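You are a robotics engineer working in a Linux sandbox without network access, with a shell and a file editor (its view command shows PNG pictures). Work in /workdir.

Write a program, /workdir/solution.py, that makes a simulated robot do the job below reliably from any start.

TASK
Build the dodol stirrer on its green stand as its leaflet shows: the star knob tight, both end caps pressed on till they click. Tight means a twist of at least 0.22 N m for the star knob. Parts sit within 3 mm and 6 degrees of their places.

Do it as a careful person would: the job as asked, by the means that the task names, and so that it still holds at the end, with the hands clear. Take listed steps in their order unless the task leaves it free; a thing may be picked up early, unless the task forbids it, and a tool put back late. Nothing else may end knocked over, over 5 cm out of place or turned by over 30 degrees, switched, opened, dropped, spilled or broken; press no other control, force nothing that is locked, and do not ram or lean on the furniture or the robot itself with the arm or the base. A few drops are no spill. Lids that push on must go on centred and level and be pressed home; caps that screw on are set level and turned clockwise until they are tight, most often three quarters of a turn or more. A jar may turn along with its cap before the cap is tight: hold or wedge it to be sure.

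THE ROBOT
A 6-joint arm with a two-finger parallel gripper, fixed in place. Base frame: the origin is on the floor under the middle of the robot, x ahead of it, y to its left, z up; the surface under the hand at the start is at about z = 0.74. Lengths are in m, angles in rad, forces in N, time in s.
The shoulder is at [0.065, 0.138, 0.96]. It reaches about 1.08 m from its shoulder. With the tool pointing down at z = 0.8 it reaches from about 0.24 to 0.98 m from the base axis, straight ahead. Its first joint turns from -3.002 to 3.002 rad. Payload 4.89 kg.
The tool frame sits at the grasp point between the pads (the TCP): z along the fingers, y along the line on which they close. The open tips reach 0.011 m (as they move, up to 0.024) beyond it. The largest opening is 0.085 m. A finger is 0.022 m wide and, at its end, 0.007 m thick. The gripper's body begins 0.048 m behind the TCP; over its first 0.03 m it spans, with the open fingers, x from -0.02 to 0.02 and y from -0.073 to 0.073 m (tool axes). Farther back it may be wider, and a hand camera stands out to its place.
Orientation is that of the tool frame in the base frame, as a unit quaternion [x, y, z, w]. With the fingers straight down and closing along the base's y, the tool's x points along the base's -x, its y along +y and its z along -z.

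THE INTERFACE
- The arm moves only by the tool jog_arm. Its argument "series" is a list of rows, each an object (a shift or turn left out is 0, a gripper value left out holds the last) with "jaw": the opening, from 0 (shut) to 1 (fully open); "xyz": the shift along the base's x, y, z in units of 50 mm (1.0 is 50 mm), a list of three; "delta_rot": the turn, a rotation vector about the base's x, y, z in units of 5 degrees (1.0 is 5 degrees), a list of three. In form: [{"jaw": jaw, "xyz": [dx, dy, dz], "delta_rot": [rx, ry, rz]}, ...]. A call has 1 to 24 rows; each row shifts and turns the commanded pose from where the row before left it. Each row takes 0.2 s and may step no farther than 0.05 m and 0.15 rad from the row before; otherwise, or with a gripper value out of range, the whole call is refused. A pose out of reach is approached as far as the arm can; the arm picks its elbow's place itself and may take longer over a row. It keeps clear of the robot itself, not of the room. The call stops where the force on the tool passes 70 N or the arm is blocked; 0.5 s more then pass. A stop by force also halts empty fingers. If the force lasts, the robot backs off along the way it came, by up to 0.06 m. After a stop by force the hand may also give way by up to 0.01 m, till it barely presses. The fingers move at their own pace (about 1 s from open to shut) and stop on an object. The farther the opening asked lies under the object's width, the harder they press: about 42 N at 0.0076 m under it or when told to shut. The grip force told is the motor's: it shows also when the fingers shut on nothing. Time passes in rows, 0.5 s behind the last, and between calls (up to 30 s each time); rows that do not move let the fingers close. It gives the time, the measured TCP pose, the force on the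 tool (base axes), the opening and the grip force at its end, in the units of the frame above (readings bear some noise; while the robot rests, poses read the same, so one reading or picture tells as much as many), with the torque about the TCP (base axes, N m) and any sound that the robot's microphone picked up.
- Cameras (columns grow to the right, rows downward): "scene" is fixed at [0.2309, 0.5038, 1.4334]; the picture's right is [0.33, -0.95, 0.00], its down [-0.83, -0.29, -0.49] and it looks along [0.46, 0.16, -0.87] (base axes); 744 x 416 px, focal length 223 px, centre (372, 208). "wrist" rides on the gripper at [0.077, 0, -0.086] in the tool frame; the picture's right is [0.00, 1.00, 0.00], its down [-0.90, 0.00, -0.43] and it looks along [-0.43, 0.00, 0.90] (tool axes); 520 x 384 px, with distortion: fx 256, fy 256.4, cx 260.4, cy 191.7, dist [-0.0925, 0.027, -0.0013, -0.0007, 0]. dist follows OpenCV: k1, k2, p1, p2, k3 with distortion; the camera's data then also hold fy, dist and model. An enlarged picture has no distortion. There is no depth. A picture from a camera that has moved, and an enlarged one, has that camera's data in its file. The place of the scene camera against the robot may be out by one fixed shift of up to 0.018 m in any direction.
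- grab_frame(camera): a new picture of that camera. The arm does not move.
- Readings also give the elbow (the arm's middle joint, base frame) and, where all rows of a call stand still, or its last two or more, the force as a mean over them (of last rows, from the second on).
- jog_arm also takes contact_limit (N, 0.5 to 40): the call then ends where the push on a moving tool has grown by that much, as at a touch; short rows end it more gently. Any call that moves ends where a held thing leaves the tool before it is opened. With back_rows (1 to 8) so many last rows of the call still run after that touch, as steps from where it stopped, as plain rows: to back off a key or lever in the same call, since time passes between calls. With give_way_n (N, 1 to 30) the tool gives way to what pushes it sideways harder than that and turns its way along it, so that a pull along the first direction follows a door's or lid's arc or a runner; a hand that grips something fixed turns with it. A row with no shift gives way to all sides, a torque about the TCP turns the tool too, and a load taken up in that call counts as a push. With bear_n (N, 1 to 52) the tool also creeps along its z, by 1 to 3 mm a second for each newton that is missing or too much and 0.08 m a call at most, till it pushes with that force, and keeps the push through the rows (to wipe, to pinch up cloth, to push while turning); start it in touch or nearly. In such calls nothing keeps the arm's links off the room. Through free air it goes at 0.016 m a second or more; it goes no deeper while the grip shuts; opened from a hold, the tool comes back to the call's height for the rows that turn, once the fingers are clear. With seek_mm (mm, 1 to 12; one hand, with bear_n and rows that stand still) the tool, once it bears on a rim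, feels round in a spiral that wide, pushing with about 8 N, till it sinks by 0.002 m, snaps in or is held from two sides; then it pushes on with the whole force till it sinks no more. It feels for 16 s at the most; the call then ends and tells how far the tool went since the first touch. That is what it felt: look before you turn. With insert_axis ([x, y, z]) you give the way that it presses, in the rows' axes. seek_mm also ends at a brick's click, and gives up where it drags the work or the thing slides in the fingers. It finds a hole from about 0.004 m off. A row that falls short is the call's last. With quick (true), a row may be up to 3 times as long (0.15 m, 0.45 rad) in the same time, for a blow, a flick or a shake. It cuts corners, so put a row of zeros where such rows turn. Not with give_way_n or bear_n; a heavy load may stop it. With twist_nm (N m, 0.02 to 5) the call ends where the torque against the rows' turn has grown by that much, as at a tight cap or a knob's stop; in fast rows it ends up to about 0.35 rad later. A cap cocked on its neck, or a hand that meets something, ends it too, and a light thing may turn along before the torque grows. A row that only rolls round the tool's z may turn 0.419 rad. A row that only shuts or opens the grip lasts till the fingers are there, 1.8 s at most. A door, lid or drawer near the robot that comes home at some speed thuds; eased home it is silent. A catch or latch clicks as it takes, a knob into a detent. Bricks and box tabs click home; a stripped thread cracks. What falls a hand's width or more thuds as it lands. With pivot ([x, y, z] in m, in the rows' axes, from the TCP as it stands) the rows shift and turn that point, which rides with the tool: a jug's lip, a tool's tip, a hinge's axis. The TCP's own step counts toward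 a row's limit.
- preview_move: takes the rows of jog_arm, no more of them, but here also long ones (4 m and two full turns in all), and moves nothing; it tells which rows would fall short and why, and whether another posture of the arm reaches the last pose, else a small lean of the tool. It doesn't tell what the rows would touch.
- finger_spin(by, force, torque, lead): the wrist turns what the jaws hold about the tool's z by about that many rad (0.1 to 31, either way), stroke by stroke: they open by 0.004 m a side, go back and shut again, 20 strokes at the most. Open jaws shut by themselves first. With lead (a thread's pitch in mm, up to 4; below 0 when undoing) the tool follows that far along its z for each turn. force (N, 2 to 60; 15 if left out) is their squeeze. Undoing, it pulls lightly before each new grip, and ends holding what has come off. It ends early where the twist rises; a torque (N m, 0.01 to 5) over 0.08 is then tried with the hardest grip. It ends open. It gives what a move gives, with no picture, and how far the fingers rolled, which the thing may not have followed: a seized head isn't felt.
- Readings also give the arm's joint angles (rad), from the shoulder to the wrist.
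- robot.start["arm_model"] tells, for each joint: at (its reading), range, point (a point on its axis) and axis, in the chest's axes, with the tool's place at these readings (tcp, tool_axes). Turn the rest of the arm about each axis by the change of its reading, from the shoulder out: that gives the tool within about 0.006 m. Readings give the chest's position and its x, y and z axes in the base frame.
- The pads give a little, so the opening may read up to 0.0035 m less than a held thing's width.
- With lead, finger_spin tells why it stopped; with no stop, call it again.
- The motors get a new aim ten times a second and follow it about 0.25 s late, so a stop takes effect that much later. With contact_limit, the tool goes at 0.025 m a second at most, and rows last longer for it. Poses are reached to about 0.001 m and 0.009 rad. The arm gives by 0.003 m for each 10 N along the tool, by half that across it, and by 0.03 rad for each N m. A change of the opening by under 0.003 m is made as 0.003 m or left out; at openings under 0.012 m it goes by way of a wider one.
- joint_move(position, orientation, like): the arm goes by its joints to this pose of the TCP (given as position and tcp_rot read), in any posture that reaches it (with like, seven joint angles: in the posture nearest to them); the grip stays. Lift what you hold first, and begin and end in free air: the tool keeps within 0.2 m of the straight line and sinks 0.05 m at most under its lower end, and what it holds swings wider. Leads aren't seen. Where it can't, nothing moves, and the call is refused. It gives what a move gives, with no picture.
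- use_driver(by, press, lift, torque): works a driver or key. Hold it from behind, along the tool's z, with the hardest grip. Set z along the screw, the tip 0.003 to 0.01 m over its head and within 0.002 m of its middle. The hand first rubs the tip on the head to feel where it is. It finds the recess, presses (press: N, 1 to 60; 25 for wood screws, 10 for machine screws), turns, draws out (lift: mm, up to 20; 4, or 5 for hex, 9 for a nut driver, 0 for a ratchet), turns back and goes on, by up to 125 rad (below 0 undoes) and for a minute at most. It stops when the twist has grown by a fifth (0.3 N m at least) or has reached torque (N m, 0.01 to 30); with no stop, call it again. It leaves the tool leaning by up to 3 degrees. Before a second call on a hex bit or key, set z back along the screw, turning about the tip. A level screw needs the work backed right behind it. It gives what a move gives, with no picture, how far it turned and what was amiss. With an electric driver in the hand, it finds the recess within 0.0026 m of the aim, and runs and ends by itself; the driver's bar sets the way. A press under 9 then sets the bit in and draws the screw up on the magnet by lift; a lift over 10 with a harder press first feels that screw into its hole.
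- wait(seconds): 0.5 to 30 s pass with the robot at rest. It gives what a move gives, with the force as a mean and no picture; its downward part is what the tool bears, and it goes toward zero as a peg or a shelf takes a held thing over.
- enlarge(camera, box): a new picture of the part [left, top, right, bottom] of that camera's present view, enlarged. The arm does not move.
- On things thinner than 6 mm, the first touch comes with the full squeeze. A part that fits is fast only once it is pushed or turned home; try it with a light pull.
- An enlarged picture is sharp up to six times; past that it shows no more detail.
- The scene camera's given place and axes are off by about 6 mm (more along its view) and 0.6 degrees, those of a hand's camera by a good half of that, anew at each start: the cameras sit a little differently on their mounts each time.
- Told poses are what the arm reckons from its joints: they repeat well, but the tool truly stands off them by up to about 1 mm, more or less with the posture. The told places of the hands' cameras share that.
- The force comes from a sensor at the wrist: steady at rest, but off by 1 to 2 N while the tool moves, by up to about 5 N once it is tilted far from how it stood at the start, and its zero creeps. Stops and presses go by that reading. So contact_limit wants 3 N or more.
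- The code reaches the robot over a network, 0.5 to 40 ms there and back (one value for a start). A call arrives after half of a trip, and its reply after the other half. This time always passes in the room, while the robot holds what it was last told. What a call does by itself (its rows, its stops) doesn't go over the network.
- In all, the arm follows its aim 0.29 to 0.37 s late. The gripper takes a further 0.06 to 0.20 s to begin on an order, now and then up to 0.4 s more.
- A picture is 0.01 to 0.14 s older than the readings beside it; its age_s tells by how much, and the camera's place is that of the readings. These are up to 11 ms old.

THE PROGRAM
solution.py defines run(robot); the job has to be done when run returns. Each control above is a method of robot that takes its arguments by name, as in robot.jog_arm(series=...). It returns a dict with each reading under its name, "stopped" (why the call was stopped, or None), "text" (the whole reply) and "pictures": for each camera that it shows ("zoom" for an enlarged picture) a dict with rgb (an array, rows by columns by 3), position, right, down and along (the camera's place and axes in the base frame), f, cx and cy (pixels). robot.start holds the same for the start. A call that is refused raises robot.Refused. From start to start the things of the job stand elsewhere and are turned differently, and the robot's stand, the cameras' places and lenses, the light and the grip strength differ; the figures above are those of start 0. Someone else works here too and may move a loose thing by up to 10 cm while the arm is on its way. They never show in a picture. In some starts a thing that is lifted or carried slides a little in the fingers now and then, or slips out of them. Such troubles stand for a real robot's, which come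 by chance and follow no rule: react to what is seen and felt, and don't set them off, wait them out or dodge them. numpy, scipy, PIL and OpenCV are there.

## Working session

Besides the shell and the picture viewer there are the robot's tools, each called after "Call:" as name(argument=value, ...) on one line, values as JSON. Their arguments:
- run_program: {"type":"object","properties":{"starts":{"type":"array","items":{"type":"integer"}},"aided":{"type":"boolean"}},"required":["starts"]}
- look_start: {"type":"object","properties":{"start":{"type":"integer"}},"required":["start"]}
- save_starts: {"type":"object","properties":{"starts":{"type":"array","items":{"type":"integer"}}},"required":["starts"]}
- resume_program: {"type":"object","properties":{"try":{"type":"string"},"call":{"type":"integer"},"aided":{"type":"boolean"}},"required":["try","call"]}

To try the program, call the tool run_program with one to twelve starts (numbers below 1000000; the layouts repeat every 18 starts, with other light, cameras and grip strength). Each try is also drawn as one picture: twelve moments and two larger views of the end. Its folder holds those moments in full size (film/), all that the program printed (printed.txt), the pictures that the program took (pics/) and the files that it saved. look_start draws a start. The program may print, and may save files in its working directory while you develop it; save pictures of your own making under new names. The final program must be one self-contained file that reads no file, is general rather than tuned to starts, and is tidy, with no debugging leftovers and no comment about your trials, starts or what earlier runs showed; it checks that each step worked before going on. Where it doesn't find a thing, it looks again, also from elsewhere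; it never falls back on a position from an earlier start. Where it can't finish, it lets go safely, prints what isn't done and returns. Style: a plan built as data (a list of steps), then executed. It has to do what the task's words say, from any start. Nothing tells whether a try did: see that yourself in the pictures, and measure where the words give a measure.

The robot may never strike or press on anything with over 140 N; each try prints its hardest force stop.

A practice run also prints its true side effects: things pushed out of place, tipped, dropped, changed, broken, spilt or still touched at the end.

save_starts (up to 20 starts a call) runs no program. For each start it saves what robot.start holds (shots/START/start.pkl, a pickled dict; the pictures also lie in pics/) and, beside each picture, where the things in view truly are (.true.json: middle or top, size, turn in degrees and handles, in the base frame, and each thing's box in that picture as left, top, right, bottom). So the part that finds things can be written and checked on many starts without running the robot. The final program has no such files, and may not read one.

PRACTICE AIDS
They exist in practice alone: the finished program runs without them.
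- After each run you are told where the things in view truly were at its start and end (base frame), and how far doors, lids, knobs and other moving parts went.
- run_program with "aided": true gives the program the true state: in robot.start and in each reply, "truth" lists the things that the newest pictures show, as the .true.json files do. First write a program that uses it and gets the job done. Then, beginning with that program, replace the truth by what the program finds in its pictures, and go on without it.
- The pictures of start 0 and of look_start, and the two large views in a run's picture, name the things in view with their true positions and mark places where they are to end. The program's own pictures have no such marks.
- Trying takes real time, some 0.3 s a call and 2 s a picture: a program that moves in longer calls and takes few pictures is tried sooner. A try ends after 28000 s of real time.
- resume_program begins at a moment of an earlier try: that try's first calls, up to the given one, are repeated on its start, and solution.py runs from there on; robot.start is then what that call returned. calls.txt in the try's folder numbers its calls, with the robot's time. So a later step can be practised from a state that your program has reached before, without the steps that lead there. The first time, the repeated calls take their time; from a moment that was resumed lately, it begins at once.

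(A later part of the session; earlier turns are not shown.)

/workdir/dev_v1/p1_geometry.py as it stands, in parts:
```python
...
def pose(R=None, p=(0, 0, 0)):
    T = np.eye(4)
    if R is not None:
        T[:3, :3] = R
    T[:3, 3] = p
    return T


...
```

Call:
run_program(starts=[40,41,42,43,44,56], aided=true)

```text
start 40: the program ran to its end; ended at 584 s after 515 calls; force stops 0; side effects: none; picture: runs/012_start40/film.png
truly, at the start (base frame, m): stirrer pan middle [0.24, 0.769, 0.776], turned -147.0 degrees; paddle shaft middle [0.859, 0.433, 0.821], turned 65.0 degrees; stirrer paddle middle [0.589, 0.637, 0.756], turned 53.0 degrees; stirrer paddle middle [0.462, 0.567, 0.765], turned -165.0 degrees; stirrer paddle middle [0.725, 0.548, 0.782], turned -45.0 degrees; gear arm middle [0.306, 0.439, 0.786], turned 143.0 degrees; brass bush middle [0.449, 0.417, 0.751], turned 163.0 degrees; large gear middle [0.41, 0.23, 0.751], turned -117.0 degrees; small gear middle [0.678, 0.308, 0.777], turned -2.0 degrees; crank middle [0.71, 0.189, 0.768], turned -78.0 degrees; star knob middle [0.615, 0.519, 0.753], turned -139.0 degrees; yellow end cap middle [0.811, 0.27, 0.748], turned -59.0 degrees; blue end cap middle [0.552, 0.359, 0.756], turned 80.0 degrees
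truly, at the end (base frame, m): stirrer pan middle [0.456, 0.646, 0.786], turned 140.0 degrees; paddle shaft middle [0.467, 0.636, 0.828], turned -43.0 degrees; stirrer paddle middle [0.467, 0.693, 0.789], turned -103.0 degrees; stirrer paddle middle [0.411, 0.632, 0.789], turned 17.0 degrees; gear arm middle [0.512, 0.591, 0.891], turned -45.0 degrees; brass bush middle [0.449, 0.417, 0.751], turned 163.0 degrees; large gear middle [0.41, 0.23, 0.751], turned -117.0 degrees; small gear middle [0.678, 0.307, 0.777], turned -2.0 degrees; star knob middle [0.241, 0.511, 0.755], turned 107.0 degrees; blue end cap middle [0.551, 0.358, 0.756], turned 81.0 degrees; stirrer leaflet middle [0.611, 0.823, 0.873], turned -45.0 degrees; stirrer parts board middle [0.685, 0.388, 0.769], turned -45.0 degrees
Stopped: out of reach. Not done: star knob, brass bush, large gear, small gear, crank, yellow end cap, blue end cap
sim 583 s, real 819 s, cpu 99 s, 507 MB, troubles 6

start 41: the program ran to its end; ended at 989 s after 607 calls; force stops 0; side effects: none; picture: runs/012_start41/film.png
truly, at the start (base frame, m): stirrer pan middle [0.537, 0.392, 0.776], turned 9.0 degrees; paddle shaft middle [0.748, -0.36, 0.821], turned 98.0 degrees; stirrer paddle middle [0.727, -0.13, 0.771], turned 0.0 degrees; stirrer paddle middle [0.472, -0.038, 0.746], turned -88.0 degrees; stirrer paddle middle [0.765, -0.033, 0.756], turned 156.0 degrees; gear arm middle [0.416, 0.064, 0.786], turned -93.0 degrees; brass bush middle [0.421, -0.132, 0.751], turned 148.0 degrees; large gear middle [0.476, -0.345, 0.758], turned -98.0 degrees; small gear middle [0.87, -0.18, 0.769], turned 134.0 degrees; crank middle [0.554, -0.202, 0.772], turned 135.0 degrees; star knob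 middle [0.657, 0.032, 0.763], turned 10.0 degrees; yellow end cap middle [0.454, -0.23, 0.748], turned -133.0 degrees; stirrer leaflet middle [0.914, 0.1, 0.873], turned -90.0 degrees
truly, at the end (base frame, m): stirrer pan middle [0.681, 0.085, 0.786], turned 87.0 degrees; paddle shaft middle [0.68, 0.07, 0.828], turned -91.0 degrees; stirrer paddle middle [0.722, 0.108, 0.789], turned -150.0 degrees; stirrer paddle middle [0.64, 0.109, 0.789], turned 149.0 degrees; stirrer paddle middle [0.68, 0.037, 0.789], turned 89.0 degrees; gear arm middle [0.68, 0.006, 0.891], turned -90.0 degrees; large gear middle [0.68, 0.085, 0.881], turned 180.0 degrees; small gear middle [0.68, 0.024, 0.899], turned -165.0 degrees; crank middle [0.655, 0.017, 0.938], turned -165.0 degrees; star knob middle [0.68, -0.057, 0.872], turned -7.0 degrees; yellow end cap middle [0.68, 0.085, 0.9], turned -130.0 degrees; blue end cap middle [0.68, 0.024, 0.936], turned 99.0 degrees; stirrer leaflet middle [0.914, 0.1, 0.873], turned -90.0 degrees; stirrer parts board middle [0.66, -0.26, 0.769], turned -90.0 degrees
sim 989 s, real 1538 s, cpu 77 s, 396 MB, troubles 3

start 42: the program ran to its end; ended at 1007 s after 496 calls; force stops 0; side effects: none; picture: runs/012_start42/film.png
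truly, at the start (base frame, m): stirrer pan middle [0.465, 0.438, 0.776], turned 121.0 degrees; paddle shaft middle [0.808, -0.225, 0.821], turned -81.0 degrees; stirrer paddle middle [0.782, 0.194, 0.758], turned 93.0 degrees; stirrer paddle middle [0.545, -0.318, 0.754], turned -106.0 degrees; stirrer paddle middle [0.592, 0.0, 0.753], turned -87.0 degrees; gear arm middle [0.433, -0.244, 0.786], turned -86.0 degrees; brass bush middle [0.528, -0.191, 0.759], turned -39.0 degrees; large gear middle [0.421, 0.145, 0.751], turned -147.0 degrees; small gear middle [0.651, -0.108, 0.777], turned -65.0 degrees; crank middle [0.596, -0.316, 0.772], turned 106.0 degrees; star knob middle [0.63, 0.126, 0.763], turned 89.0 degrees; yellow end cap middle [0.562, -0.401, 0.748], turned 128.0 degrees; blue end cap middle [0.738, -0.393, 0.748], turned 55.0 degrees; stirrer parts board middle [0.674, -0.204, 0.769], turned -91.0 degrees
truly, at the end (base frame, m): stirrer pan middle [0.681, 0.135, 0.786], turned 90.0 degrees; paddle shaft middle [0.688, 0.122, 0.828], turned -61.0 degrees; stirrer paddle middle [0.706, 0.176, 0.789], turned -121.0 degrees; stirrer paddle middle [0.634, 0.136, 0.789], turned 178.0 degrees; gear arm middle [0.68, 0.056, 0.891], turned -90.0 degrees; large gear middle [0.681, 0.135, 0.881], turned -153.0 degrees; small gear middle [0.681, 0.074, 0.899], turned -45.0 degrees; crank middle [0.662, 0.092, 0.938], turned 135.0 degrees; star knob middle [0.68, -0.007, 0.872], turned 51.0 degrees; yellow end cap middle [0.681, 0.135, 0.9], turned 134.0 degrees; blue end cap middle [0.68, 0.074, 0.936], turned 137.0 degrees; stirrer leaflet middle [0.909, 0.182, 0.873], turned -90.0 degrees; stirrer parts board middle [0.672, -0.204, 0.769], turned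 -91.0 degrees
sim 1007 s, real 1668 s, cpu 276 s, 366 MB, troubles 2

start 43: the program ran to its end; ended at 1153 s after 747 calls; force stops 0; side effects: none; picture: runs/012_start43/film.png
truly, at the start (base frame, m): stirrer pan middle [0.272, 0.766, 0.776], turned -38.0 degrees; paddle shaft middle [0.845, 0.446, 0.821], turned -39.0 degrees; stirrer paddle middle [0.665, 0.444, 0.754], turned 114.0 degrees; stirrer paddle middle [0.571, 0.703, 0.764], turned -44.0 degrees; stirrer paddle middle [0.845, 0.589, 0.75], turned 83.0 degrees; gear arm middle [0.315, 0.441, 0.786], turned -117.0 degrees; brass bush middle [0.491, 0.344, 0.751], turned 25.0 degrees; large gear middle [0.606, 0.376, 0.759], turned 31.0 degrees; small gear middle [0.655, 0.205, 0.773], turned -174.0 degrees; crank middle [0.777, 0.332, 0.772], turned 162.0 degrees; star knob middle [0.913, 0.308, 0.753], turned -135.0 degrees; yellow end cap middle [0.446, 0.503, 0.749], turned 128.0 degrees
truly, at the end (base frame, m): stirrer pan middle [0.492, 0.611, 0.786], turned -46.0 degrees; paddle shaft middle [0.502, 0.6, 0.828], turned -50.0 degrees; stirrer paddle middle [0.509, 0.657, 0.789], turned -110.0 degrees; stirrer paddle middle [0.523, 0.575, 0.789], turned -50.0 degrees; stirrer paddle middle [0.445, 0.603, 0.789], turned -169.0 degrees; gear arm middle [0.548, 0.556, 0.891], turned -45.0 degrees; large gear middle [0.493, 0.611, 0.881], turned 131.0 degrees; small gear middle [0.535, 0.569, 0.899], turned 157.0 degrees; crank middle [0.525, 0.545, 0.938], turned -113.0 degrees; star knob middle [0.592, 0.511, 0.872], turned -76.0 degrees; yellow end cap middle [0.492, 0.611, 0.9], turned -179.0 degrees; blue end cap middle [0.535, 0.569, 0.936], turned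 172.0 degrees; stirrer leaflet middle [0.63, 0.807, 0.873], turned -44.0 degrees; stirrer parts board middle [0.75, 0.393, 0.769], turned -45.0 degrees
sim 1153 s, real 1825 s, cpu 88 s, 424 MB, troubles 4

start 44: the program ran to its end; ended at 406 s after 195 calls; force stops 0; side effects: none; picture: runs/012_start44/film.png
truly, at the start (base frame, m): stirrer pan middle [0.643, 0.539, 0.776], turned -92.0 degrees; paddle shaft middle [0.89, -0.231, 0.821], turned 0.0 degrees; stirrer paddle middle [0.68, 0.0, 0.746], turned -76.0 degrees; stirrer paddle middle [0.731, -0.321, 0.746], turned 74.0 degrees; stirrer paddle middle [0.888, 0.047, 0.756], turned 152.0 degrees; gear arm middle [0.606, 0.251, 0.786], turned -122.0 degrees; brass bush middle [0.627, -0.007, 0.751], turned -49.0 degrees; large gear middle [0.519, -0.201, 0.751], turned 77.0 degrees; small gear middle [0.666, -0.138, 0.777], turned 159.0 degrees; crank middle [0.777, 0.034, 0.774], turned -119.0 degrees; star knob middle [0.742, -0.218, 0.761], turned -178.0 degrees; yellow end cap middle [0.541, 0.061, 0.748], turned 125.0 degrees; blue end cap middle [0.945, 0.126, 0.749], turned 87.0 degrees
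truly, at the end (base frame, m): stirrer pan middle [0.643, 0.539, 0.776], turned -92.0 degrees; paddle shaft middle [0.893, -0.232, 0.821], turned 0.0 degrees; stirrer paddle middle [0.68, 0.0, 0.746], turned -76.0 degrees; gear arm middle [0.606, 0.251, 0.786], turned -122.0 degrees; brass bush middle [0.627, -0.007, 0.751], turned -49.0 degrees; large gear middle [0.524, -0.207, 0.751], turned 76.0 degrees; small gear middle [0.669, -0.137, 0.777], turned 158.0 degrees; crank middle [0.777, 0.034, 0.774], turned -119.0 degrees; yellow end cap middle [0.541, 0.061, 0.748], turned 125.0 degrees; blue end cap middle [0.945, 0.126, 0.749], turned 87.0 degrees; stirrer leaflet middle [1.054, 0.214, 0.873], turned -90.0 degrees; stirrer parts board middle [0.813, -0.16, 0.769], turned -90.0 degrees
Stopped: the blue end cap has moved. Not done: pan, paddle shaft, paddle, paddle, paddle, gear arm, star knob, brass bush, large gear, small gear, crank, yellow end cap, blue end cap
sim 405 s, real 1185 s, cpu 739 s, 457 MB, troubles 5

start 56: the program ran to its end; ended at 983 s after 665 calls; force stops 0; side effects: none; picture: runs/012_start56/film.png
truly, at the start (base frame, m): stirrer pan middle [0.074, 0.783, 0.776], turned -173.0 degrees; paddle shaft middle [0.692, 0.309, 0.821], turned 136.0 degrees; stirrer paddle middle [0.456, 0.511, 0.756], turned -131.0 degrees; stirrer paddle middle [0.429, 0.744, 0.761], turned 177.0 degrees; stirrer paddle middle [0.349, 0.628, 0.756], turned -60.0 degrees; gear arm middle [0.222, 0.499, 0.786], turned -1.0 degrees; brass bush middle [0.371, 0.397, 0.751], turned 15.0 degrees; large gear middle [0.371, 0.117, 0.751], turned -77.0 degrees; small gear middle [0.589, 0.429, 0.777], turned -45.0 degrees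; crank middle [0.537, 0.585, 0.774], turned -82.0 degrees; star knob middle [0.487, 0.655, 0.763], turned -67.0 degrees; yellow end cap middle [0.346, 0.272, 0.748], turned 123.0 degrees; blue end cap middle [0.42, 0.646, 0.758], turned -38.0 degrees
truly, at the end (base frame, m): stirrer pan middle [0.386, 0.647, 0.786], turned -49.0 degrees; paddle shaft middle [0.397, 0.637, 0.828], turned -45.0 degrees; stirrer paddle middle [0.399, 0.694, 0.789], turned -105.0 degrees; stirrer paddle middle [0.34, 0.635, 0.789], turned -165.0 degrees; stirrer paddle middle [0.42, 0.614, 0.789], turned -46.0 degrees; gear arm middle [0.441, 0.592, 0.891], turned -45.0 degrees; large gear middle [0.386, 0.648, 0.881], turned 135.0 degrees; small gear middle [0.426, 0.195, 0.777], turned -36.0 degrees; crank middle [0.049, 0.564, 0.764], turned 0.0 degrees; star knob middle [0.486, 0.547, 0.872], turned -91.0 degrees; yellow end cap middle [0.346, 0.272, 0.748], turned 123.0 degrees; blue end cap middle [0.178, 0.603, 0.748], turned -25.0 degrees
Stopped: a part slipped out of the fingers. Not done: small gear, crank, yellow end cap, blue end cap
sim 983 s, real 1456 s, cpu 208 s, 475 MB, troubles 6
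```

```bash
cd /workdir/runs; grep -E "TROUBLE|lower|seek|work|spin|press|verify|SOUND" 012_start41/log.txt | sed 's/stopped in row [0-9]*: //' | cut -c1-190; grep -A1 -E "finger_spin|bear_n" 012_start41/replies.txt | grep -v '^--' | tail -8 | cut -c1-900
```

```text
 107 lower False [-0.23 0.071 0.2] F [-0.9 -0.9 4.6] M [-0.03 0.13 -0.01] w 38.8
 135 lower False [0.38 -0.38 6.2] F [-0.9 -1.5 -0.7] M [0.18 -0.47 0.19] w 50.0
 158 lower True [0.5 -0.36 4.4] F [0.2 0.2 -5.7] M [-0.03 0.03 -0.01] w 9.7
 162 work 8 None [0.75 0.28 0.64] F [-0.5 0.1 2.6] M [-0.03 0.04 -0.1] w 9.7
 165 verify pan 0.62 (0.3 0.2 -0.6 | -0.2 0.3 -2.8)  ERR 1 0 -1 y0 t0 #37
 195 lower True [0.78 -0.012 1.1] F [0.2 0.1 -2.7] M [-0.02 0.04 0.0] w 12.0
 198 verify paddle shaft 0.7 (-0.5 0.5 3.2 | -0.0 0.2 -0.6)  ERR 1 -0 3 y0 t0 #46
 198 TROUBLE paddle shaft the paddle shaft does not sit right
 237 lower False [0.28 0.1 0.46] F [0.0 0.0 4.0] M [-0.01 0.18 0.01] w 12.0
 241 verify paddle shaft 0.67 (0.2 0.8 2.0 | 0.4 -0.2 0.1)  ERR 1 1 2 y0 t0 #57
 261 lower True [-0.37 -0.18 2.2] F [0.4 0.7 0.0] M [-0.05 0.06 -0.01] w 16.0
 265 work 8 None [-0.055 0.041 1.9] F [0.1 -1.6 8.6] M [0.12 0.05 -0.01] w 16.0
 269 work 8 None [-0.15 0.03 1.8] F [-0.2 -0.7 8.8] M [0.11 0.02 -0.06] w 16.0
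 273 work 20 None [0.67 -0.7 0.23] F [0.0 0.0 18.7] M [0.05 0.11 -0.16] w 16.0
 276 verify paddle 0.83 (-0.1 0.0 0.2 | -0.5 -0.1 -0.4)  ERR 2 0 -2 y0 t0 #66
 297 lower False [-0.33 0.24 6.1] F [0.4 -0.4 -0.7] M [0.0 -0.04 0.02] w 50.0
 328 lower True [0.35 -0.41 2.1] F [-0.4 0.6 0.6] M [-0.11 0.04 0.02] w 16.0
 332 work 8 None [0.59 -1.0 1.8] F [-0.1 1.2 8.3] M [-0.12 0.24 -0.02] w 16.0
 336 work 8 None [0.2 -0.74 1.7] F [1.3 1.2 7.8] M [-0.08 0.17 -0.03] w 16.0
 340 work 20 None [1.7 -0.14 0.19] F [-2.6 0.8 20.8] M [-0.05 -0.08 -0.04] w 16.0
 344 verify paddle 0.85 (-0.1 -0.1 0.7 | 0.8 -0.2 -0.0)  ERR -1 1 -2 y-0 t1 #83
 363 lower False [0.28 0.19 0.18] F [0.5 0.4 4.5] M [-0.04 0.16 -0.01] w 50.0
 393 lower False [0.046 -0.32 5.3] F [-1.4 -1.2 -3.8] M [0.15 -0.56 0.17] w 50.0
 419 lower True [-0.19 0.087 1.9] F [0.8 0.9 0.0] M [-0.15 0.1 0.01] w 16.0
 423 work 8 None [-0.088 0.49 1.9] F [-1.1 0.6 6.3] M [-0.25 0.06 -0.04] w 16.0
 427 work 8 None [-0.27 0.19 1.8] F [-3.2 1.8 8.8] M [-0.2 -0.04 0.01] w 16.0
 431 work 20 None [-1.1 1.4 0.42] F [-8.3 4.7 18.8] M [-0.09 0.17 -0.12] w 16.0
 435 verify paddle 0.83 (0.1 -0.1 2.3 | 0.2 -0.4 -0.2)  ERR 1 -0 -0 y0 t0 #106
 457 lower True [-0.76 -0.27 0.72] F [0.5 2.1 -3.3] M [-0.14 0.03 0.01] w 44.0
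 460 verify gear arm 0.74 (0.2 -1.2 1.1 | -0.2 0.1 0.4)  ERR 1 0 -0 y0 t0 #115
 480 lower True [-0.12 0.33 9.4] F [0.1 1.4 -0.6] M [-0.2 0.04 0.07] w 38.8
 551 spin 7.9 None F [-0.1 0.9 -0.9] M [-0.12 -0.02 0.0] w 57.5
 619 spin 6.9 None F [-0.4 1.7 -0.6] M [-0.23 -0.06 0.01] w 57.5
 658 spin 6.9 the twist at the wrist rose to the torque asked for F [-0.2 1.3 -0.4] M [-0.18 -0.03 0.0] w 57.3
 662 verify star knob 0.88 (-0.2 -0.3 2.0 | 0.1 -0.2 52.4)  ERR 0 0 1 y30 t0 #124
 682 lower True [-1.4 -0.14 14.1] F [-0.8 1.6 -0.6] M [-0.18 0.07 0.01] w 32.1
 686 work 8 None [-1.2 -0.27 14.3] F [-6.2 1.0 7.1] M [-0.21 0.12 0.0] w 32.1
 690 work 8 None [-1.8 -0.22 13.6] F [-6.9 1.0 7.2] M [-0.19 0.16 -0.04] w 32.1
 694 work 20 None [-1.4 0.0 0.38] F [-7.7 2.7 19.0] M [-0.23 0.16 -0.1] w 32.1
 698 verify brass bush 0.89 (-0.1 -1.0 1.4 | 0.7 -0.2 0.0)  ERR 1 0 -0 y-0 t1 #133
 720 lower True [-1.3 0.15 21.2] F [-0.9 1.1 -1.5] M [-0.18 -0.01 0.0] w 26.7
 723 work 8 None [-1.2 0.0 2.1] F [-7.3 1.2 8.1] M [-0.15 -0.01 -0.05] w 26.7
 727 work 8 None [-1.2 -0.3 2.1] F [-6.4 1.0 8.3] M [-0.21 0.12 -0.06] w 26.7
 731 work 20 None [-0.97 0.1 2.1] F [-7.5 0.5 18.1] M [-0.17 0.15 -0.09] w 26.7
 735 work 35 None [-0.77 0.0 2.0] F [-10.3 3.6 33.6] M [-0.17 0.26 -0.09] w 26.7
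 739 verify large gear 0.76 (0.2 -0.8 2.6 | -0.2 -0.2 -0.5)  ERR 1 1 1 y0 t0 #142
 739 TROUBLE large gear the large gear does not sit right
 779 lower True [-0.49 0.26 2.0] F [-0.7 1.2 -0.1] M [-0.12 -0.05 0.01] w 26.7
 783 work 8 None [-0.4 0.27 1.9] F [-1.8 1.3 7.6] M [-0.15 0.11 -0.04] w 26.7
 787 work 8 None [-0.49 0.56 1.9] F [-2.2 1.2 8.4] M [-0.13 0.01 -0.04] w 26.7
 791 work 20 None [-0.39 0.47 1.9] F [-5.2 1.8 21.4] M [-0.18 0.18 -0.13] w 26.7
 795 work 35 None [-0.24 0.32 1.5] F [-8.8 2.4 34.2] M [-0.17 0.19 -0.1] w 26.7
 799 verify large gear 0.76 (0.0 0.1 2.3 | -0.1 0.1 -0.5)  ERR 1 0 0 y-1 t0 #152
 825 lower True [0.44 -0.5 2.1] F [-0.2 1.3 -0.5] M [-0.16 -0.09 0.0] w 23.2
 828 work 8 None [1.0 -0.56 2.0] F [0.4 2.7 7.7] M [-0.05 0.03 -0.06] w 23.2
 832 work 8 None [1.2 -0.47 1.6] F [0.5 3.6 7.6] M [-0.04 -0.14 -0.06] w 23.2
 836 work 20 None [0.94 -0.48 1.1] F [-2.5 4.0 18.7] M [-0.02 -0.07 -0.09] w 23.2
 840 verify small gear 0.83 (0.6 -0.1 1.0 | -0.1 -0.1 0.0)  ERR 1 0 -1 y-0 t0 #161
 859 lower True [0.36 0.27 13.6] F [-0.1 1.9 -1.3] M [-0.23 -0.04 -0.01] w 26.7
 863 work 8 None [0.49 0.44 1.9] F [-2.1 2.4 6.3] M [-0.24 -0.04 -0.03] w 26.7
 866 work 8 None [0.44 0.43 1.9] F [-2.1 2.3 6.3] M [-0.24 -0.02 -0.04] w 26.7
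 870 work 20 None [0.69 0.54 1.8] F [-4.0 2.7 19.0] M [-0.13 0.19 -0.09] w 26.7
 874 work 35 None [1.4 0.65 -5.4] F [-4.9 4.2 31.2] M [-0.04 0.02 -0.17] w 26.7
 878 verify crank 0.62 (0.5 -0.4 2.0 | -0.3 0.1 0.3)  ERR 1 1 1 y1 t-5 #170
 899 lower True [0.078 -0.18 3.2] F [-0.1 1.5 0.4] M [-0.18 0.0 0.01] w 17.6
 901 press 15 2.9 None F [-3.6 1.8 15.1] M [-0.17 0.05 0.03] w 17.6
 903 SOUND {"joints allow a turn about the tool's z of": [3.142, -2.967], 'heard': 'snap'}
 903 press 30 -0.92 None F [-3.7 0.7 29.2] M [-0.05 0.02 0.02] w 17.6
 906 press 48 -0.92 None F [-7.0 1.4 48.2] M [-0.07 0.26 0.02] w 17.6
 910 verify yellow end cap 0.84 (-0.1 -0.2 2.1 | -0.1 -0.1 0.2)  ERR 0 1 1 y0 t0 #179
 931 lower True [-0.57 -0.27 3.6] F [-0.8 1.0 -0.6] M [-0.14 -0.19 -0.02] w 17.6
 933 press 15 3.3 None F [-3.1 1.5 15.7] M [-0.08 -0.05 -0.03] w 17.6
 936 press 30 -0.13 None F [-2.9 3.9 29.0] M [-0.08 -0.01 -0.03] w 17.6
 938 press 48 -0.33 None F [-6.5 4.8 48.5] M [-0.1 0.19 -0.03] w 17.6
 942 verify blue end cap 0.84 (0.1 -0.4 3.5 | -0.0 0.0 0.1)  ERR 0 -0 -0 y0 t-1 #188
 942 TROUBLE blue end cap the blue end cap does not sit right
 978 lower True [-0.4 -0.5 8.2] F [-0.5 1.4 -1.2] M [-0.2 -0.08 0.01] w 17.6
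 980 press 15 3.3 None F [-6.6 0.6 14.6] M [-0.2 0.11 0.01] w 17.6
 983 SOUND {"joints allow a turn about the tool's z of": [3.142, -2.793], 'heard': 'snap'}
 983 press 30 -0.4 None F [-6.4 1.9 27.0] M [-0.09 0.16 0.05] w 17.6
 985 press 48 -0.5 None F [-9.9 2.6 48.0] M [-0.06 0.32 0.04] w 17.6
 989 verify blue end cap 0.83 (-0.1 -0.5 1.6 | -0.0 -0.0 -0.1)  ERR 0 0 -0 y-0 t0 #198
jog_arm {'series': 8, 'bear_n': 48, 'insert_axis': [0, 0, -1]}
   time_s: 938.3 | position: [0.6815, 0.0238, 0.9533] | tcp_rot: [0.0, 0.997, -0.003, 0.072] | wrist_force: [-6.5, 4.8, 48.5] | mean force: [-6.1, 4.69, 45.62] | torque: [-0.1, 0.19, -0.03] | grip_width: 0.0176 | grip_force: 43.6 | joint angles: [-0.187, 0.311, 0.0, 1.758, 2.208, 1.548, -0.187] | elbow: [0.1892, -0.0171, 1.365] | joints allow a turn about the tool's z of: [3.142, -2.793] | chest position: [-0.0013, 0.0001, 0.9599] | chest axes: [[1.0, 0.0, 0.0013], [0.0, 1.0, -0.0001], [-0.0013, 0.0001, 1.0]]
jog_arm {'series': 8, 'bear_n': 15, 'insert_axis': [0, 0, -1]}
   time_s: 980.9 | position: [0.6806, 0.0239, 0.9558] | tcp_rot: [-0.003, 1.0, -0.003, -0.001] | wrist_force: [-6.6, 0.6, 14.6] | mean force: [-5.55, 2.0, 11.62] | torque: [-0.2, 0.11, 0.01] | grip_width: 0.0176 | grip_force: 43.9 | joint angles: [-0.176, 0.36, 0.0, 1.632, 1.99, 1.578, -0.183] | elbow: [0.2089, -0.019, 1.358] | joints allow a turn about the tool's z of: [3.142, -2.793] | chest position: [-0.0005, 0.0001, 0.9599] | chest axes: [[1.0, 0.0, 0.0005], [0.0, 1.0, 0.0], [-0.0005, 0.0, 1.0]]
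jog_arm {'series': 8, 'bear_n': 30, 'insert_axis': [0, 0, -1]}
   time_s: 983.2 | position: [0.6808, 0.0239, 0.9521] | tcp_rot: [-0.005, 1.0, -0.002, 0.002] | wrist_force: [-6.4, 1.9, 27.0] | mean force: [-6.79, 2.27, 25.8] | torque: [-0.09, 0.16, 0.05] | grip_width: 0.0176 | grip_force: 44.2 | joint angles: [-0.178, 0.363, 0.0, 1.641, 2.007, 1.574, -0.187] | elbow: [0.21, -0.02, 1.3569] | joints allow a turn about the tool's z of: [3.142, -2.793] | chest position: [-0.0008, 0.0, 0.9601] | chest axes: [[1.0, 0.0, 0.0008], [0.0, 1.0, 0.0], [-0.0008, 0.0, 1.0]] | heard: snap
jog_arm {'series': 8, 'bear_n': 48, 'insert_axis': [0, 0, -1]}
   time_s: 985.5 | position: [0.6807, 0.024, 0.952] | tcp_rot: [-0.004, 1.0, -0.002, 0.003] | wrist_force: [-9.9, 2.6, 48.0] | mean force: [-9.83, 2.78, 45.17] | torque: [-0.06, 0.32, 0.04] | grip_width: 0.0176 | grip_force: 43.7 | joint angles: [-0.176, 0.363, 0.0, 1.641, 2.009, 1.574, -0.185] | elbow: [0.21, -0.02, 1.3569] | joints allow a turn about the tool's z of: [3.142, -2.793] | chest position: [-0.0013, 0.0, 0.9601] | chest axes: [[1.0, 0.0, 0.0014], [0.0, 1.0, 0.0], [-0.0014, 0.0, 1.0]]
```

```bash
cd /workdir/runs; cat > ../dev/lg.sh <<'EOF'
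#!/bin/bash
# lg.sh RUN FROM TO [pattern] : log lines between two sim times
awk -v a=$2 -v b=$3 '$1>=a && $1<=b' /workdir/runs/$1*/log.txt | grep -E "${4:-.}" | sed -E 's/stopped in row [0-9]*: //; s/; the commanded pose.*got//; s/ M \[[^]]*\]//; s/-0\.0 /0 /g; s/ 0\.0 / 0 /g; s/  +/ /g' | cut -c1-170
EOF
chmod +x ../dev/lg.sh; for n in 40 42 43 44 56; do echo == $n; grep -E "TROUBLE" 012_start$n/log.txt | cut -c1-120; done; ../dev/lg.sh 012_start40 0 600 "hold|TROUBLE|lower|pick|verify|seek" | tail -62
```

```text
== 40
 236 TROUBLE paddle shaft the paddle shaft does not sit right
 475 TROUBLE star knob the star knob does not sit right
 505 TROUBLE star knob no way to take the star knob
 531 TROUBLE star knob no way to take the star knob
 549 TROUBLE star knob no way to take the star knob
 583 TROUBLE star knob no way to take the star knob
== 42
 343 TROUBLE paddle no free way
 358 TROUBLE paddle the paddle is not to be found
== 43
 455 TROUBLE paddle the paddle does not sit right
 543 TROUBLE gear arm the gear arm does not sit right
 896 TROUBLE large gear the large gear does not sit right
1036 TROUBLE crank the crank does not sit right
== 44
  88 TROUBLE pan the blue end cap is not where it was seen
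 181 TROUBLE pan the pan is not to be found
 183 TROUBLE pan the pan is not to be found
 312 TROUBLE pan the blue end cap has moved
 403 TROUBLE pan the blue end cap has moved
== 56
 272 TROUBLE paddle shaft the paddle shaft is not where it was seen
 738 TROUBLE large gear a part slipped out of the fingers
 819 TROUBLE small gear a part slipped out of the fingers
 821 TROUBLE small gear the small gear is not to be found
 919 TROUBLE small gear the small gear is not to be found
 968 TROUBLE small gear the small gear is not to be found
 149 hold paddle 0.7 (0.1 0 0.1 | 0 -0.4 -0.1) or 0.72 (0.4 0 0.0 | 0 -1.1 -0.1) 50.0 ERR 0 -0 -1 y1 t-0 #23
 150 hold paddle 0.7 (0 0 0.0 | 0 -0.2 -0.0) or 0.71 (0.1 0 0.1 | 0 -0.5 -0.0) 50.0 ERR 1 -0 -0 y1 t0 #25
 155 lower False [0.24 0.4 5.9] F [0.9 0.5 3.2] w 50.0
 159 pick paddle 4.6 w 50.0 slant 52.5 to <259.6 74.1 10.0 h0.2 t0.0> False
 171 hold paddle 0.82 (-0.6 -0.2 0 | 0 0.1 0.1) or 0.82 (-0.2 -0.2 -0.4 | 0 -0.4 0.1) 50.0 ERR 0 1 -0 y0 t1 #30
 177 hold paddle 0.74 (0.1 0 0 | 0 -0.1 0.0) or 0.75 (0.6 0 -0.5 | -0.1 -0.7 0.1) 50.0 ERR -0 0 -1 y0 t0 #31
 178 hold paddle 0.72 (0 0 0 | 0 0 0.0) or 0.73 (0.3 -0.1 -0.4 | 0 -0.3 0.1) 50.0 ERR 0 0 -0 y0 t0 #33
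 183 lower False [0.2 0.16 7.1] F [1.6 0.4 3.4] w 50.0
 186 pick pan 0.26 w 10.0 slant 0 to <0 0 10.0 h0.0 t0.0> True
 197 hold pan 0.62 (-0.5 -0.1 0 | 0.1 0 -0.0) or 0.75 (-0.8 -0.2 -0.4 | 0.1 0 0.0) 10.0 ERR 1 0 1 y0 t0 #38
 200 hold pan 0.32 (0.2 0.1 0 | -0.1 0 -0.0) or 0.63 (-0.6 0 7.4 | -0.1 1.1 -0.0) 9.5 ERR 1 -0 7 y-5 t-1 #39
 201 hold pan 0.67 (0.1 0 0 | 0 -0.1 -0.0) or 0.66 (0.1 0 0.1 | 0 -0.2 0.0) 9.5 ERR -0 0 -0 y-4 t-1 #41
 205 lower True [-0.31 0.32 0.18] F [0.1 0.9 -4.5] w 9.5
 208 verify pan 0.81 (0.2 -0.9 -0.2 | 0.3 0.1 4.7) ERR 0 -0 -0 y-0 t0 #43
 208 pick paddle shaft 0.91 w 12.0 slant 7.5 to <0.2 -1.0 14.5 h0.0 t0.0> True
 222 hold paddle shaft 0.53 (-0.6 -0.1 -0.1 | 0.2 0 -0.1) or 0.56 (-0.1 -0.1 -1.0 | 0.2 -0.1 -0.1) 12.0 ERR 0 1 -0 y0 t0 #47
 227 hold paddle shaft 0.57 (-0.1 0 -0.1 | 0 0 0.0) or 0.57 (0.6 0 -1.1 | -0.1 -0.1 0.0) 12.0 ERR 1 -1 1 y0 t0 #48
 228 hold paddle shaft 0.59 (0.1 0 -0.1 | 0 0 0.0) or 0.61 (0.5 0 -0.7 | 0 -0.2 0.0) 12.0 ERR 1 -0 1 y0 t0 #50
 233 lower False [0.18 -0.28 0.7] F [-0.3 -1.1 3.9] w 12.0
 236 verify paddle shaft 0.65 (1.2 -0.6 2.6 | -0.3 -0.4 -0.1) ERR 1 -0 2 y-0 t1 #52
 236 TROUBLE paddle shaft the paddle shaft does not sit right
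 263 pick paddle shaft 0.37 w 12.0 slant 0 to <-0.2 0 14.5 h0.0 t0.0> True
 274 hold paddle shaft 0.63 (-0.6 -0.3 0 | -0.2 -0.3 -0.1) or 0.67 (-0.3 -0.3 -0.2 | -0.2 -0.6 -0.1) 12.0 ERR 0 -0 2 y-0 t-1 #61
 275 hold paddle shaft 0.64 (0.2 -0.1 0 | -0.1 -0.2 -0.0) or 0.65 (0.3 -0.1 0 | -0.1 -0.3 -0.0) 12.0 ERR 0 -1 2 y-0 t0 #62
 277 hold paddle shaft 0.66 (0.0 -0.1 0 | 0 -0.1 -0.0) or 0.66 (0 -0.1 0.1 | -0.1 0 -0.0) 12.0 ERR 0 -1 2 y-1 t0 #64
 281 lower False [-0.99 1.1 2.2] F [-0.9 -0.7 6.1] w 12.0
 297 verify paddle shaft 0.69 (-0.3 0.4 2.0 | 0.3 0 2.4) ERR 1 -0 1 y-1 t0 #66
 297 pick paddle 0.75 w 16.0 slant 0 to <48.3 1.9 14.7 h2.5 t0.0> True
 309 hold paddle 0.72 (-0.1 -0.3 0 | 0 -0.2 0.0) or 0.75 (-1.2 -0.3 -0.9 | 0 3.5 0.0) 16.0 ERR -0 1 0 y0 t0 #70
 312 hold paddle 0.76 (-0.1 0 0 | 0 -0.2 0.1) or 0.8 (-1.3 -0.1 -0.9 | 0.1 3.5 0.1) 16.0 ERR 0 -0 0 y0 t-1 #71
 314 hold paddle 0.73 (0 0 0 | 0.1 -0.1 0.0) or 0.78 (-1.3 0 -0.8 | 0.2 3.7 0.0) 16.0 ERR 0 0 -0 y0 t-1 #73
 320 lower False [0.2 -0.19 1.5] F [-0.1 -1.1 4.1] w 16.0
 324 verify paddle 0.84 (0 0.1 2.1 | -0.2 -0.1 0.2) ERR 0 -0 -0 y-0 t0 #75
 324 pick paddle 0.66 w 16.0 slant 0 to <-25.6 40.2 14.7 h122.4 t0.0> True
 333 hold paddle 0.71 (-0.1 -0.3 0 | -0.1 -0.2 -0.0) or 0.74 (-1.3 -0.3 -0.5 | -0.1 3.0 -0.1) 16.0 ERR 0 -0 0 y-0 t0 #79
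 344 hold paddle 0.77 (-0.7 0 0.1 | -0.1 0.4 0.1) or 0.82 (-1.4 0.1 1.2 | -0.1 0.6 0.1) 16.0 ERR 1 -0 -1 y-1 t-0 #80
 345 hold paddle 0.78 (-0.1 0 0.0 | 0 0.3 0.0) or 0.81 (-0.7 0 1.0 | 0 0.2 0.0) 16.0 ERR 1 -1 -1 y-1 t1 #82
 351 lower False [0.39 1.5 1.6] F [-0.5 1.3 6.8] w 16.0
 362 verify paddle 0.81 (-0.1 0 1.6 | 0.2 -0.1 0.6) ERR 0 0 -1 y-0 t0 #84
 362 pick paddle 0.75 w 16.0 slant 0 to <-22.3 -43.1 14.7 h-117.7 t0.0> True
 374 hold paddle 0.74 (0.3 -0.3 0 | 0.2 -0.1 0.0) or 0.75 (-0.8 -0.2 0.5 | 0.2 1.0 -0.0) 16.0 ERR -1 0 0 y-0 t0 #88
 377 hold paddle 0.76 (-0.7 0 0.1 | 0 0.5 0.1) or 0.78 (-1.2 0.1 0.7 | 0 0.9 0.1) 16.0 ERR 0 -0 -0 y0 t-0 #89
 378 hold paddle 0.75 (-0.1 0 0.0 | 0 0.2 0.0) or 0.78 (-0.8 0 1.2 | 0 0.1 0.0) 16.0 ERR 0 -0 0 y0 t0 #91
 385 lower True [0.047 0.64 1.8] F [-0.2 0.2 1.1] w 16.0
 392 verify paddle 0.82 (-0.2 0 1.6 | 0.2 -0.1 0.1) ERR 0 1 -1 y0 t0 #93
 392 pick gear arm 0.64 w 44.0 slant 0 to <0 0 104.0 h0.0 t0.0> True
 405 hold gear arm 0.76 (-0.9 0 0 | 0.5 0 -0.0) or 0.75 (-1.2 0 -0.6 | 0.6 0.4 -0.0) 44.0 ERR 1 -0 0 y0 t0 #97
 412 hold gear arm 0.73 (0.1 0 0.0 | 0.2 0.1 0.0) or 0.71 (-0.2 0 -0.2 | 0.2 0.9 -0.0) 44.0 ERR -0 -0 1 y0 t0 #98
 413 hold gear arm 0.76 (0.1 0 0 | 0 0.0 -0.0) or 0.74 (0 0 0.6 | 0 0.4 0.0) 44.0 ERR -0 -0 0 y-0 t0 #100
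 418 lower True [-0.3 0 1.6] F [-1.3 1.3 -2.2] w 44.0
 425 verify gear arm 0.74 (-0.1 0.3 1.2 | -0.1 -0.3 -0.1) ERR 0 0 1 y-0 t0 #102
 425 pick star knob 1.8 w 39.0 slant 0 to <142.0 0 117.0 h0.0 t0.0> True
 441 hold star knob 0.82 (-1.4 -0.3 0 | 0.1 0.1 -0.0) or 0.83 (-1.7 -0.2 -0.1 | 0.2 1.2 -0.1) 38.7 ERR 0 0 1 y30 t0 #106
 445 hold star knob 0.89 (-0.1 0 0.1 | 0 0.3 -0.0) or 0.9 (-0.6 0 0.2 | 0 1.0 -0.1) 38.7 ERR -0 -0 -0 y-30 t0 #107
 446 hold star knob 0.89 (-0.1 0 0 | 0 0.2 -0.0) or 0.89 (-0.4 0 0 | 0 0.8 -0.0) 38.7 ERR -0 -0 0 y-30 t-1 #109
 449 lower True [0.088 0.16 10.1] F [0.5 0.4 -0.3] w 38.7
 475 verify star knob 0.16 (0.0 0.1 8.7 | 0 0 -0.8) ERR 199 248 124 y27 t-65 #111
 475 TROUBLE star knob the star knob does not sit right
 505 TROUBLE star knob no way to take the star knob
 531 TROUBLE star knob no way to take the star knob
 549 TROUBLE star knob no way to take the star knob
 583 TROUBLE star knob no way to take the star knob
```

```bash
cd /workdir/runs; cat > ../dev/rp.sh <<'EOF'
#!/bin/bash
# rp.sh RUN pattern : calls with replies, shortened
grep -A1 -E "$2" /workdir/runs/$1*/replies.txt | grep -v '^--' | sed -E 's/\| (joint angles|elbow|chest position|tcp_rot|mean force): \[[^]]*\] //g; s/\| chest axes: \[\[[^|]*\]\]//; s/\| joints allow[^|]*//; s/wrist_force/F/; s/position/p/; s/grip_//g'
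EOF
chmod +x ../dev/rp.sh; for n in 40 41 42 43 56; do echo == $n; ../dev/lg.sh 012_start$n 0 2000 "spin|verify star"; ../dev/rp.sh 012_start$n finger_spin | grep -v "^finger" | cut -c1-420; done
```

```text
== 40
 472 spin 10.6 the grip shut on nothing F [-0.4 0 0.6] w 0.0
 475 verify star knob 0.16 (0.0 0.1 8.7 | 0 0 -0.8) ERR 199 248 124 y27 t-65 #111
   time_s: 472.3 | p: [0.554, 0.5459, 0.9075] | F: [-0.4, 0.0, 0.6] | torque: [-0.02, -0.06, 0.02] | width: 0.0 | force: 21.9  | heard: thud | fingers rolled: 2.269 | strokes: 2 | stopped: the grip shut on nothing
== 41
 551 spin 7.9 None F [-0.1 0.9 -0.9] w 57.5
 619 spin 6.9 None F [-0.4 1.7 -0.6] w 57.5
 658 spin 6.9 the twist at the wrist rose to the torque asked for F [-0.2 1.3 -0.4] w 57.3
 662 verify star knob 0.88 (-0.2 -0.3 2.0 | 0.1 -0.2 52.4) ERR 0 0 1 y30 t0 #124
   time_s: 551.6 | p: [0.6801, -0.0568, 0.9011] | F: [-0.1, 0.9, -0.9] | torque: [-0.12, -0.02, 0.0] | width: 0.0575 | force: 0.0  | fingers rolled: 18.151 | strokes: 7
   time_s: 619.5 | p: [0.6807, -0.057, 0.9001] | F: [-0.4, 1.7, -0.6] | torque: [-0.23, -0.06, 0.01] | width: 0.0575 | force: 0.0  | fingers rolled: 15.708 | strokes: 6
   time_s: 658.7 | p: [0.6799, -0.0575, 0.9001] | F: [-0.2, 1.3, -0.4] | torque: [-0.18, -0.03, 0.0] | width: 0.0573 | force: 0.2  | fingers rolled: 3.944 | strokes: 4 | stopped: the twist at the wrist rose to the torque asked for
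== 42
 666 spin 6.0 None F [0.5 0 -0.3] w 57.5
 737 spin 3.6 None F [-0.5 -0.2 -0.4] w 57.5
 776 spin 3.6 the twist at the wrist rose to the torque asked for F [0.2 0.3 0.2] w 57.3
 779 verify star knob 0.88 (-0.1 -0.4 2.0 | 0.1 -0.2 49.8) ERR -0 -1 1 y29 t0 #121
   time_s: 666.3 | p: [0.6794, -0.0069, 0.8996] | F: [0.5, 0.0, -0.3] | torque: [0.01, 0.09, -0.03] | width: 0.0575 | force: 0.1  | fingers rolled: 17.977 | strokes: 7
   time_s: 737.3 | p: [0.6791, -0.0071, 0.8972] | F: [-0.5, -0.2, -0.4] | torque: [0.03, -0.04, 0.0] | width: 0.0575 | force: 0.1  | fingers rolled: 15.708 | strokes: 6
   time_s: 776.4 | p: [0.68, -0.0066, 0.8972] | F: [0.2, 0.3, 0.2] | torque: [-0.08, 0.07, -0.03] | width: 0.0573 | force: 0.0  | fingers rolled: 3.997 | strokes: 4 | stopped: the twist at the wrist rose to the torque asked for
== 43
 709 spin 7.8 None F [0.5 -0.3 0.4] w 57.6
 775 spin 5.9 None F [0.3 0 0.6] w 57.6
 813 spin 5.6 the twist at the wrist rose to the torque asked for F [0.5 -0.2 0.5] w 57.6
 816 verify star knob 0.88 (-0.4 -0.3 2.2 | 0.1 -0.1 -3.7) ERR -1 1 1 y30 t0 #163
   time_s: 709.0 | p: [0.5927, 0.5114, 0.9017] | F: [0.5, -0.3, 0.4] | torque: [0.02, 0.06, 0.0] | width: 0.0576 | force: 0.0  | fingers rolled: 17.977 | strokes: 7
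   time_s: 775.9 | p: [0.5921, 0.511, 0.8997] | F: [0.3, 0.0, 0.6] | torque: [-0.03, 0.05, 0.0] | width: 0.0576 | force: 0.1  | fingers rolled: 15.708 | strokes: 6
   time_s: 813.5 | p: [0.5926, 0.5119, 0.8994] | F: [0.5, -0.2, 0.5] | torque: [-0.01, 0.05, 0.0] | width: 0.0576 | force: 0.1  | fingers rolled: 3.979 | strokes: 4 | stopped: the twist at the wrist rose to the torque asked for
== 56
 582 spin 6.9 None F [-0.8 -0.5 0.5] w 57.6
 651 spin 4.9 None F [-0.5 -0.3 0.4] w 57.6
 689 spin 4.7 the twist at the wrist rose to the torque asked for F [-0.6 -0.2 0.2] w 57.6
 692 verify star knob 0.91 (-0.4 -0.4 1.7 | 0.1 -0.3 43.3) ERR -0 -1 0 y29 t0 #138
   time_s: 582.8 | p: [0.4865, 0.548, 0.9006] | F: [-0.8, -0.5, 0.5] | torque: [0.05, -0.13, 0.03] | width: 0.0576 | force: 0.1  | fingers rolled: 17.977 | strokes: 7
   time_s: 651.0 | p: [0.4857, 0.5458, 0.8986] | F: [-0.5, -0.3, 0.4] | torque: [0.04, -0.08, 0.01] | width: 0.0576 | force: 0.0  | fingers rolled: 15.708 | strokes: 6
   time_s: 689.0 | p: [0.4852, 0.5454, 0.8984] | F: [-0.6, -0.2, 0.2] | torque: [0.02, -0.11, 0.04] | width: 0.0576 | force: 0.1  | fingers rolled: 3.979 | strokes: 4 | stopped: the twist at the wrist rose to the torque asked for
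```

```bash
cd /workdir/runs; for n in 40 41 42 43 44 56; do grep -A1 square 012_start$n/log.txt | grep -v '^--' | tr '\n' ' ' | sed -E 's/  +/ /g; s/<[^>]*>//g'; echo; done;  ../dev/lg.sh 012_start42 180 560 "TROUBLE|lower|pick|verify|seek|work|parent paddle|stock|found" | sed -E 's/F \[.*//' | head -60
```

```text
 71 square [0.67 0.34 0.36] #5 71 now  level ERR 2 1 0 y0 t0 256 square [0.58 0.33 0.26] #54 256 now  ERR 1 -1 2 y-0 t0 
 71 square [0.69 0.3 0.31] #6 71 now  level ERR 1 1 0 y-0 t0 217 square [0.58 0.32 0.25] #48 217 now  level ERR 0 0 -0 y0 t0 
 67 square [0.31 0.34 0.7] #5 67 now  level ERR -0 -0 0 y0 t0 
 82 square [0.32 0.35 0.62] #8 82 now  level ERR 1 2 0 y-0 t0 
 73 square [0.67 0.27 0.32] #9 73 now  level ERR 1 0 0 y0 t0 300 square [0.66 0.25 0.33] #30 300 now  level ERR 0 -0 0 y-0 t0 
 69 square [0.23 0.61 0.29] #7 69 now  level ERR 1 -0 0 y1 t0 290 square [0.01 0.0 0.0] #67 290 now  ERR 104 -47 15 y-66 t31 302 square [0.21 0.17 0.64] #70 302 now  level ERR 1 -1 1 y-1 t-1 
 182 work 8 None [1.3 0 1.6] 
 186 work 8 None [0.93 0.48 1.6] 
 190 work 20 None [1.5 0.45 1.5] 
 194 verify paddle shaft 0.31 (0.0 0.2 2.0 | 0 0 18.2) ERR 1 -3 1 y-12 t0 #44
 194 parent paddle shaft 0.6 (1.1 0.6 0 | 0 0 12.2) ERR 0 0 -1 y0 t0 #45
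 194 pick paddle 5.5 w 50.0 slant 60.0 to <255.4 45.1 10.0 h-1.1 t0.0> False
 217 lower False [0.71 -0.21 6.5] 
 220 pick paddle 0.52 w 16.0 slant 0 to <42.0 25.6 14.7 h30.4 t0.0> True
 234 parent paddle shaft 0.67 (-0.6 0.1 0 | 0 0 0.0) ERR -0 0 -1 y0 t0 #58
 236 parent paddle shaft 0.56 (0.2 0.2 0 | 0 0 -0.2) ERR -0 0 -1 y0 t0 #60
 242 lower True [0.45 0.39 2.4] 
 246 work 8 None [0.88 0.38 2.1] 
 250 work 8 None [1.1 0.55 2.0] 
 254 work 20 None [2.1 0.46 0.1] 
 258 verify paddle 0.86 (-0.1 0.1 -0.3 | -1.1 -0.2 -0.1) ERR 1 -0 -3 y-1 t1 #61
 258 parent paddle 0.8 (-0.5 1.2 0 | 0 0 0.0) ERR 0 0 -2 y-1 t0 #62
 258 pick paddle 5.6 w 50.0 slant 60.0 to <255.4 44.7 10.0 h-1.1 t0.0> False
 286 lower False [0.87 -0.49 6.7] 
 289 pick paddle 0.52 w 16.0 slant 0 to <-41.9 25.3 14.7 h150.2 t0.0> True
 307 parent paddle shaft 0.74 (-1.0 -0.6 0 | 0 0 1.7) ERR -0 -0 -1 y-0 t0 #75
 309 parent paddle shaft 0.75 (0 -0.1 0 | 0 0 -0.1) ERR 0 -0 -1 y-0 t0 #77
 315 lower True [0.34 -0.28 2.5] 
 319 work 8 None [0.98 -0.38 2.1] 
 323 work 8 None [0.89 -0.55 1.8] 
 327 work 20 None [2.6 -0.048 0.15] 
 331 verify paddle 0.85 (-0.1 -0.1 0.7 | 1.0 -0.1 -2.1) ERR -2 -1 -2 y-1 t1 #78
 331 parent paddle 0.8 (0.1 -1.3 0 | 0 0 0.6) ERR -2 -0 -2 y-1 t0 #79
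 331 pick paddle 5.5 w 50.0 slant 52.5 to <256.8 134.1 10.0 h-1.0 t0.0> False
 343 TROUBLE paddle no free way
 358 found small gear 0.54 <331.9 -13.7 8.0 h110.8 t0.0> level
 358 found paddle 0.56 <296.7 136.9 26.5 h-1.1 t88.1>
 358 found paddle 0.41 <246.4 129.8 6.9 h-176.3 t40.6>
 358 found paddle 0.37 <211.4 -45.1 7.0 h94.3 t47.8>
 358 found paddle 0.29 <79.3 -486.9 68.4 h61.2 t171.5>
 358 stock 83 missing [small gear paddle] mount [0.027 0.15 0.21] [1.6 -2.0 1.9] walls 577.5 347.5
 358 TROUBLE paddle the paddle is not to be found
 460 found small gear 0.62 <332.9 -12.6 8.0 h111.4 t0.0> level
 460 found paddle 0.7 <-228.8 -162.8 2.4 h-177.0 t83.6> level
 474 stock 87 missing [] mount [0.027 0.15 0.21] [1.6 -2.0 1.9] walls 577.5 347.5
 474 pick paddle 5.5 w 50.0 slant 60.0 to <255.3 44.1 10.0 h-1.0 t0.0> False
 503 lower False [0.49 0.14 6.6] 
 506 pick paddle 0.51 w 16.0 slant 0 to <1.1 -48.0 14.7 h-88.1 t0.0> True
 522 parent paddle shaft 0.74 (1.2 0.8 0 | 0 0 -1.2) ERR -0 1 -1 y-0 t0 #100
 524 parent paddle shaft 0.78 (0.2 0.3 0 | 0 0 -0.0) ERR -0 1 -1 y-0 t0 #102
 530 lower True [-0.87 0.13 1.8] 
 534 work 8 None [-0.92 0.19 1.5] 
 538 work 8 None [-0.82 -0.26 1.7] 
 542 work 20 None [-0.76 -0.16 1.4] 
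 546 verify paddle 0.85 (0 0.2 1.7 | -0.1 -0.1 -0.0) ERR -0 -1 -1 y-0 t0 #103
 546 parent paddle 0.78 (-0.8 0.3 0 | 0 0 -0.3) ERR -0 0 -2 y-1 t0 #104
 546 pick gear arm 0.57 w 44.0 slant 0 to <0.0 0 104.0 h0.0 t0.0> True
```

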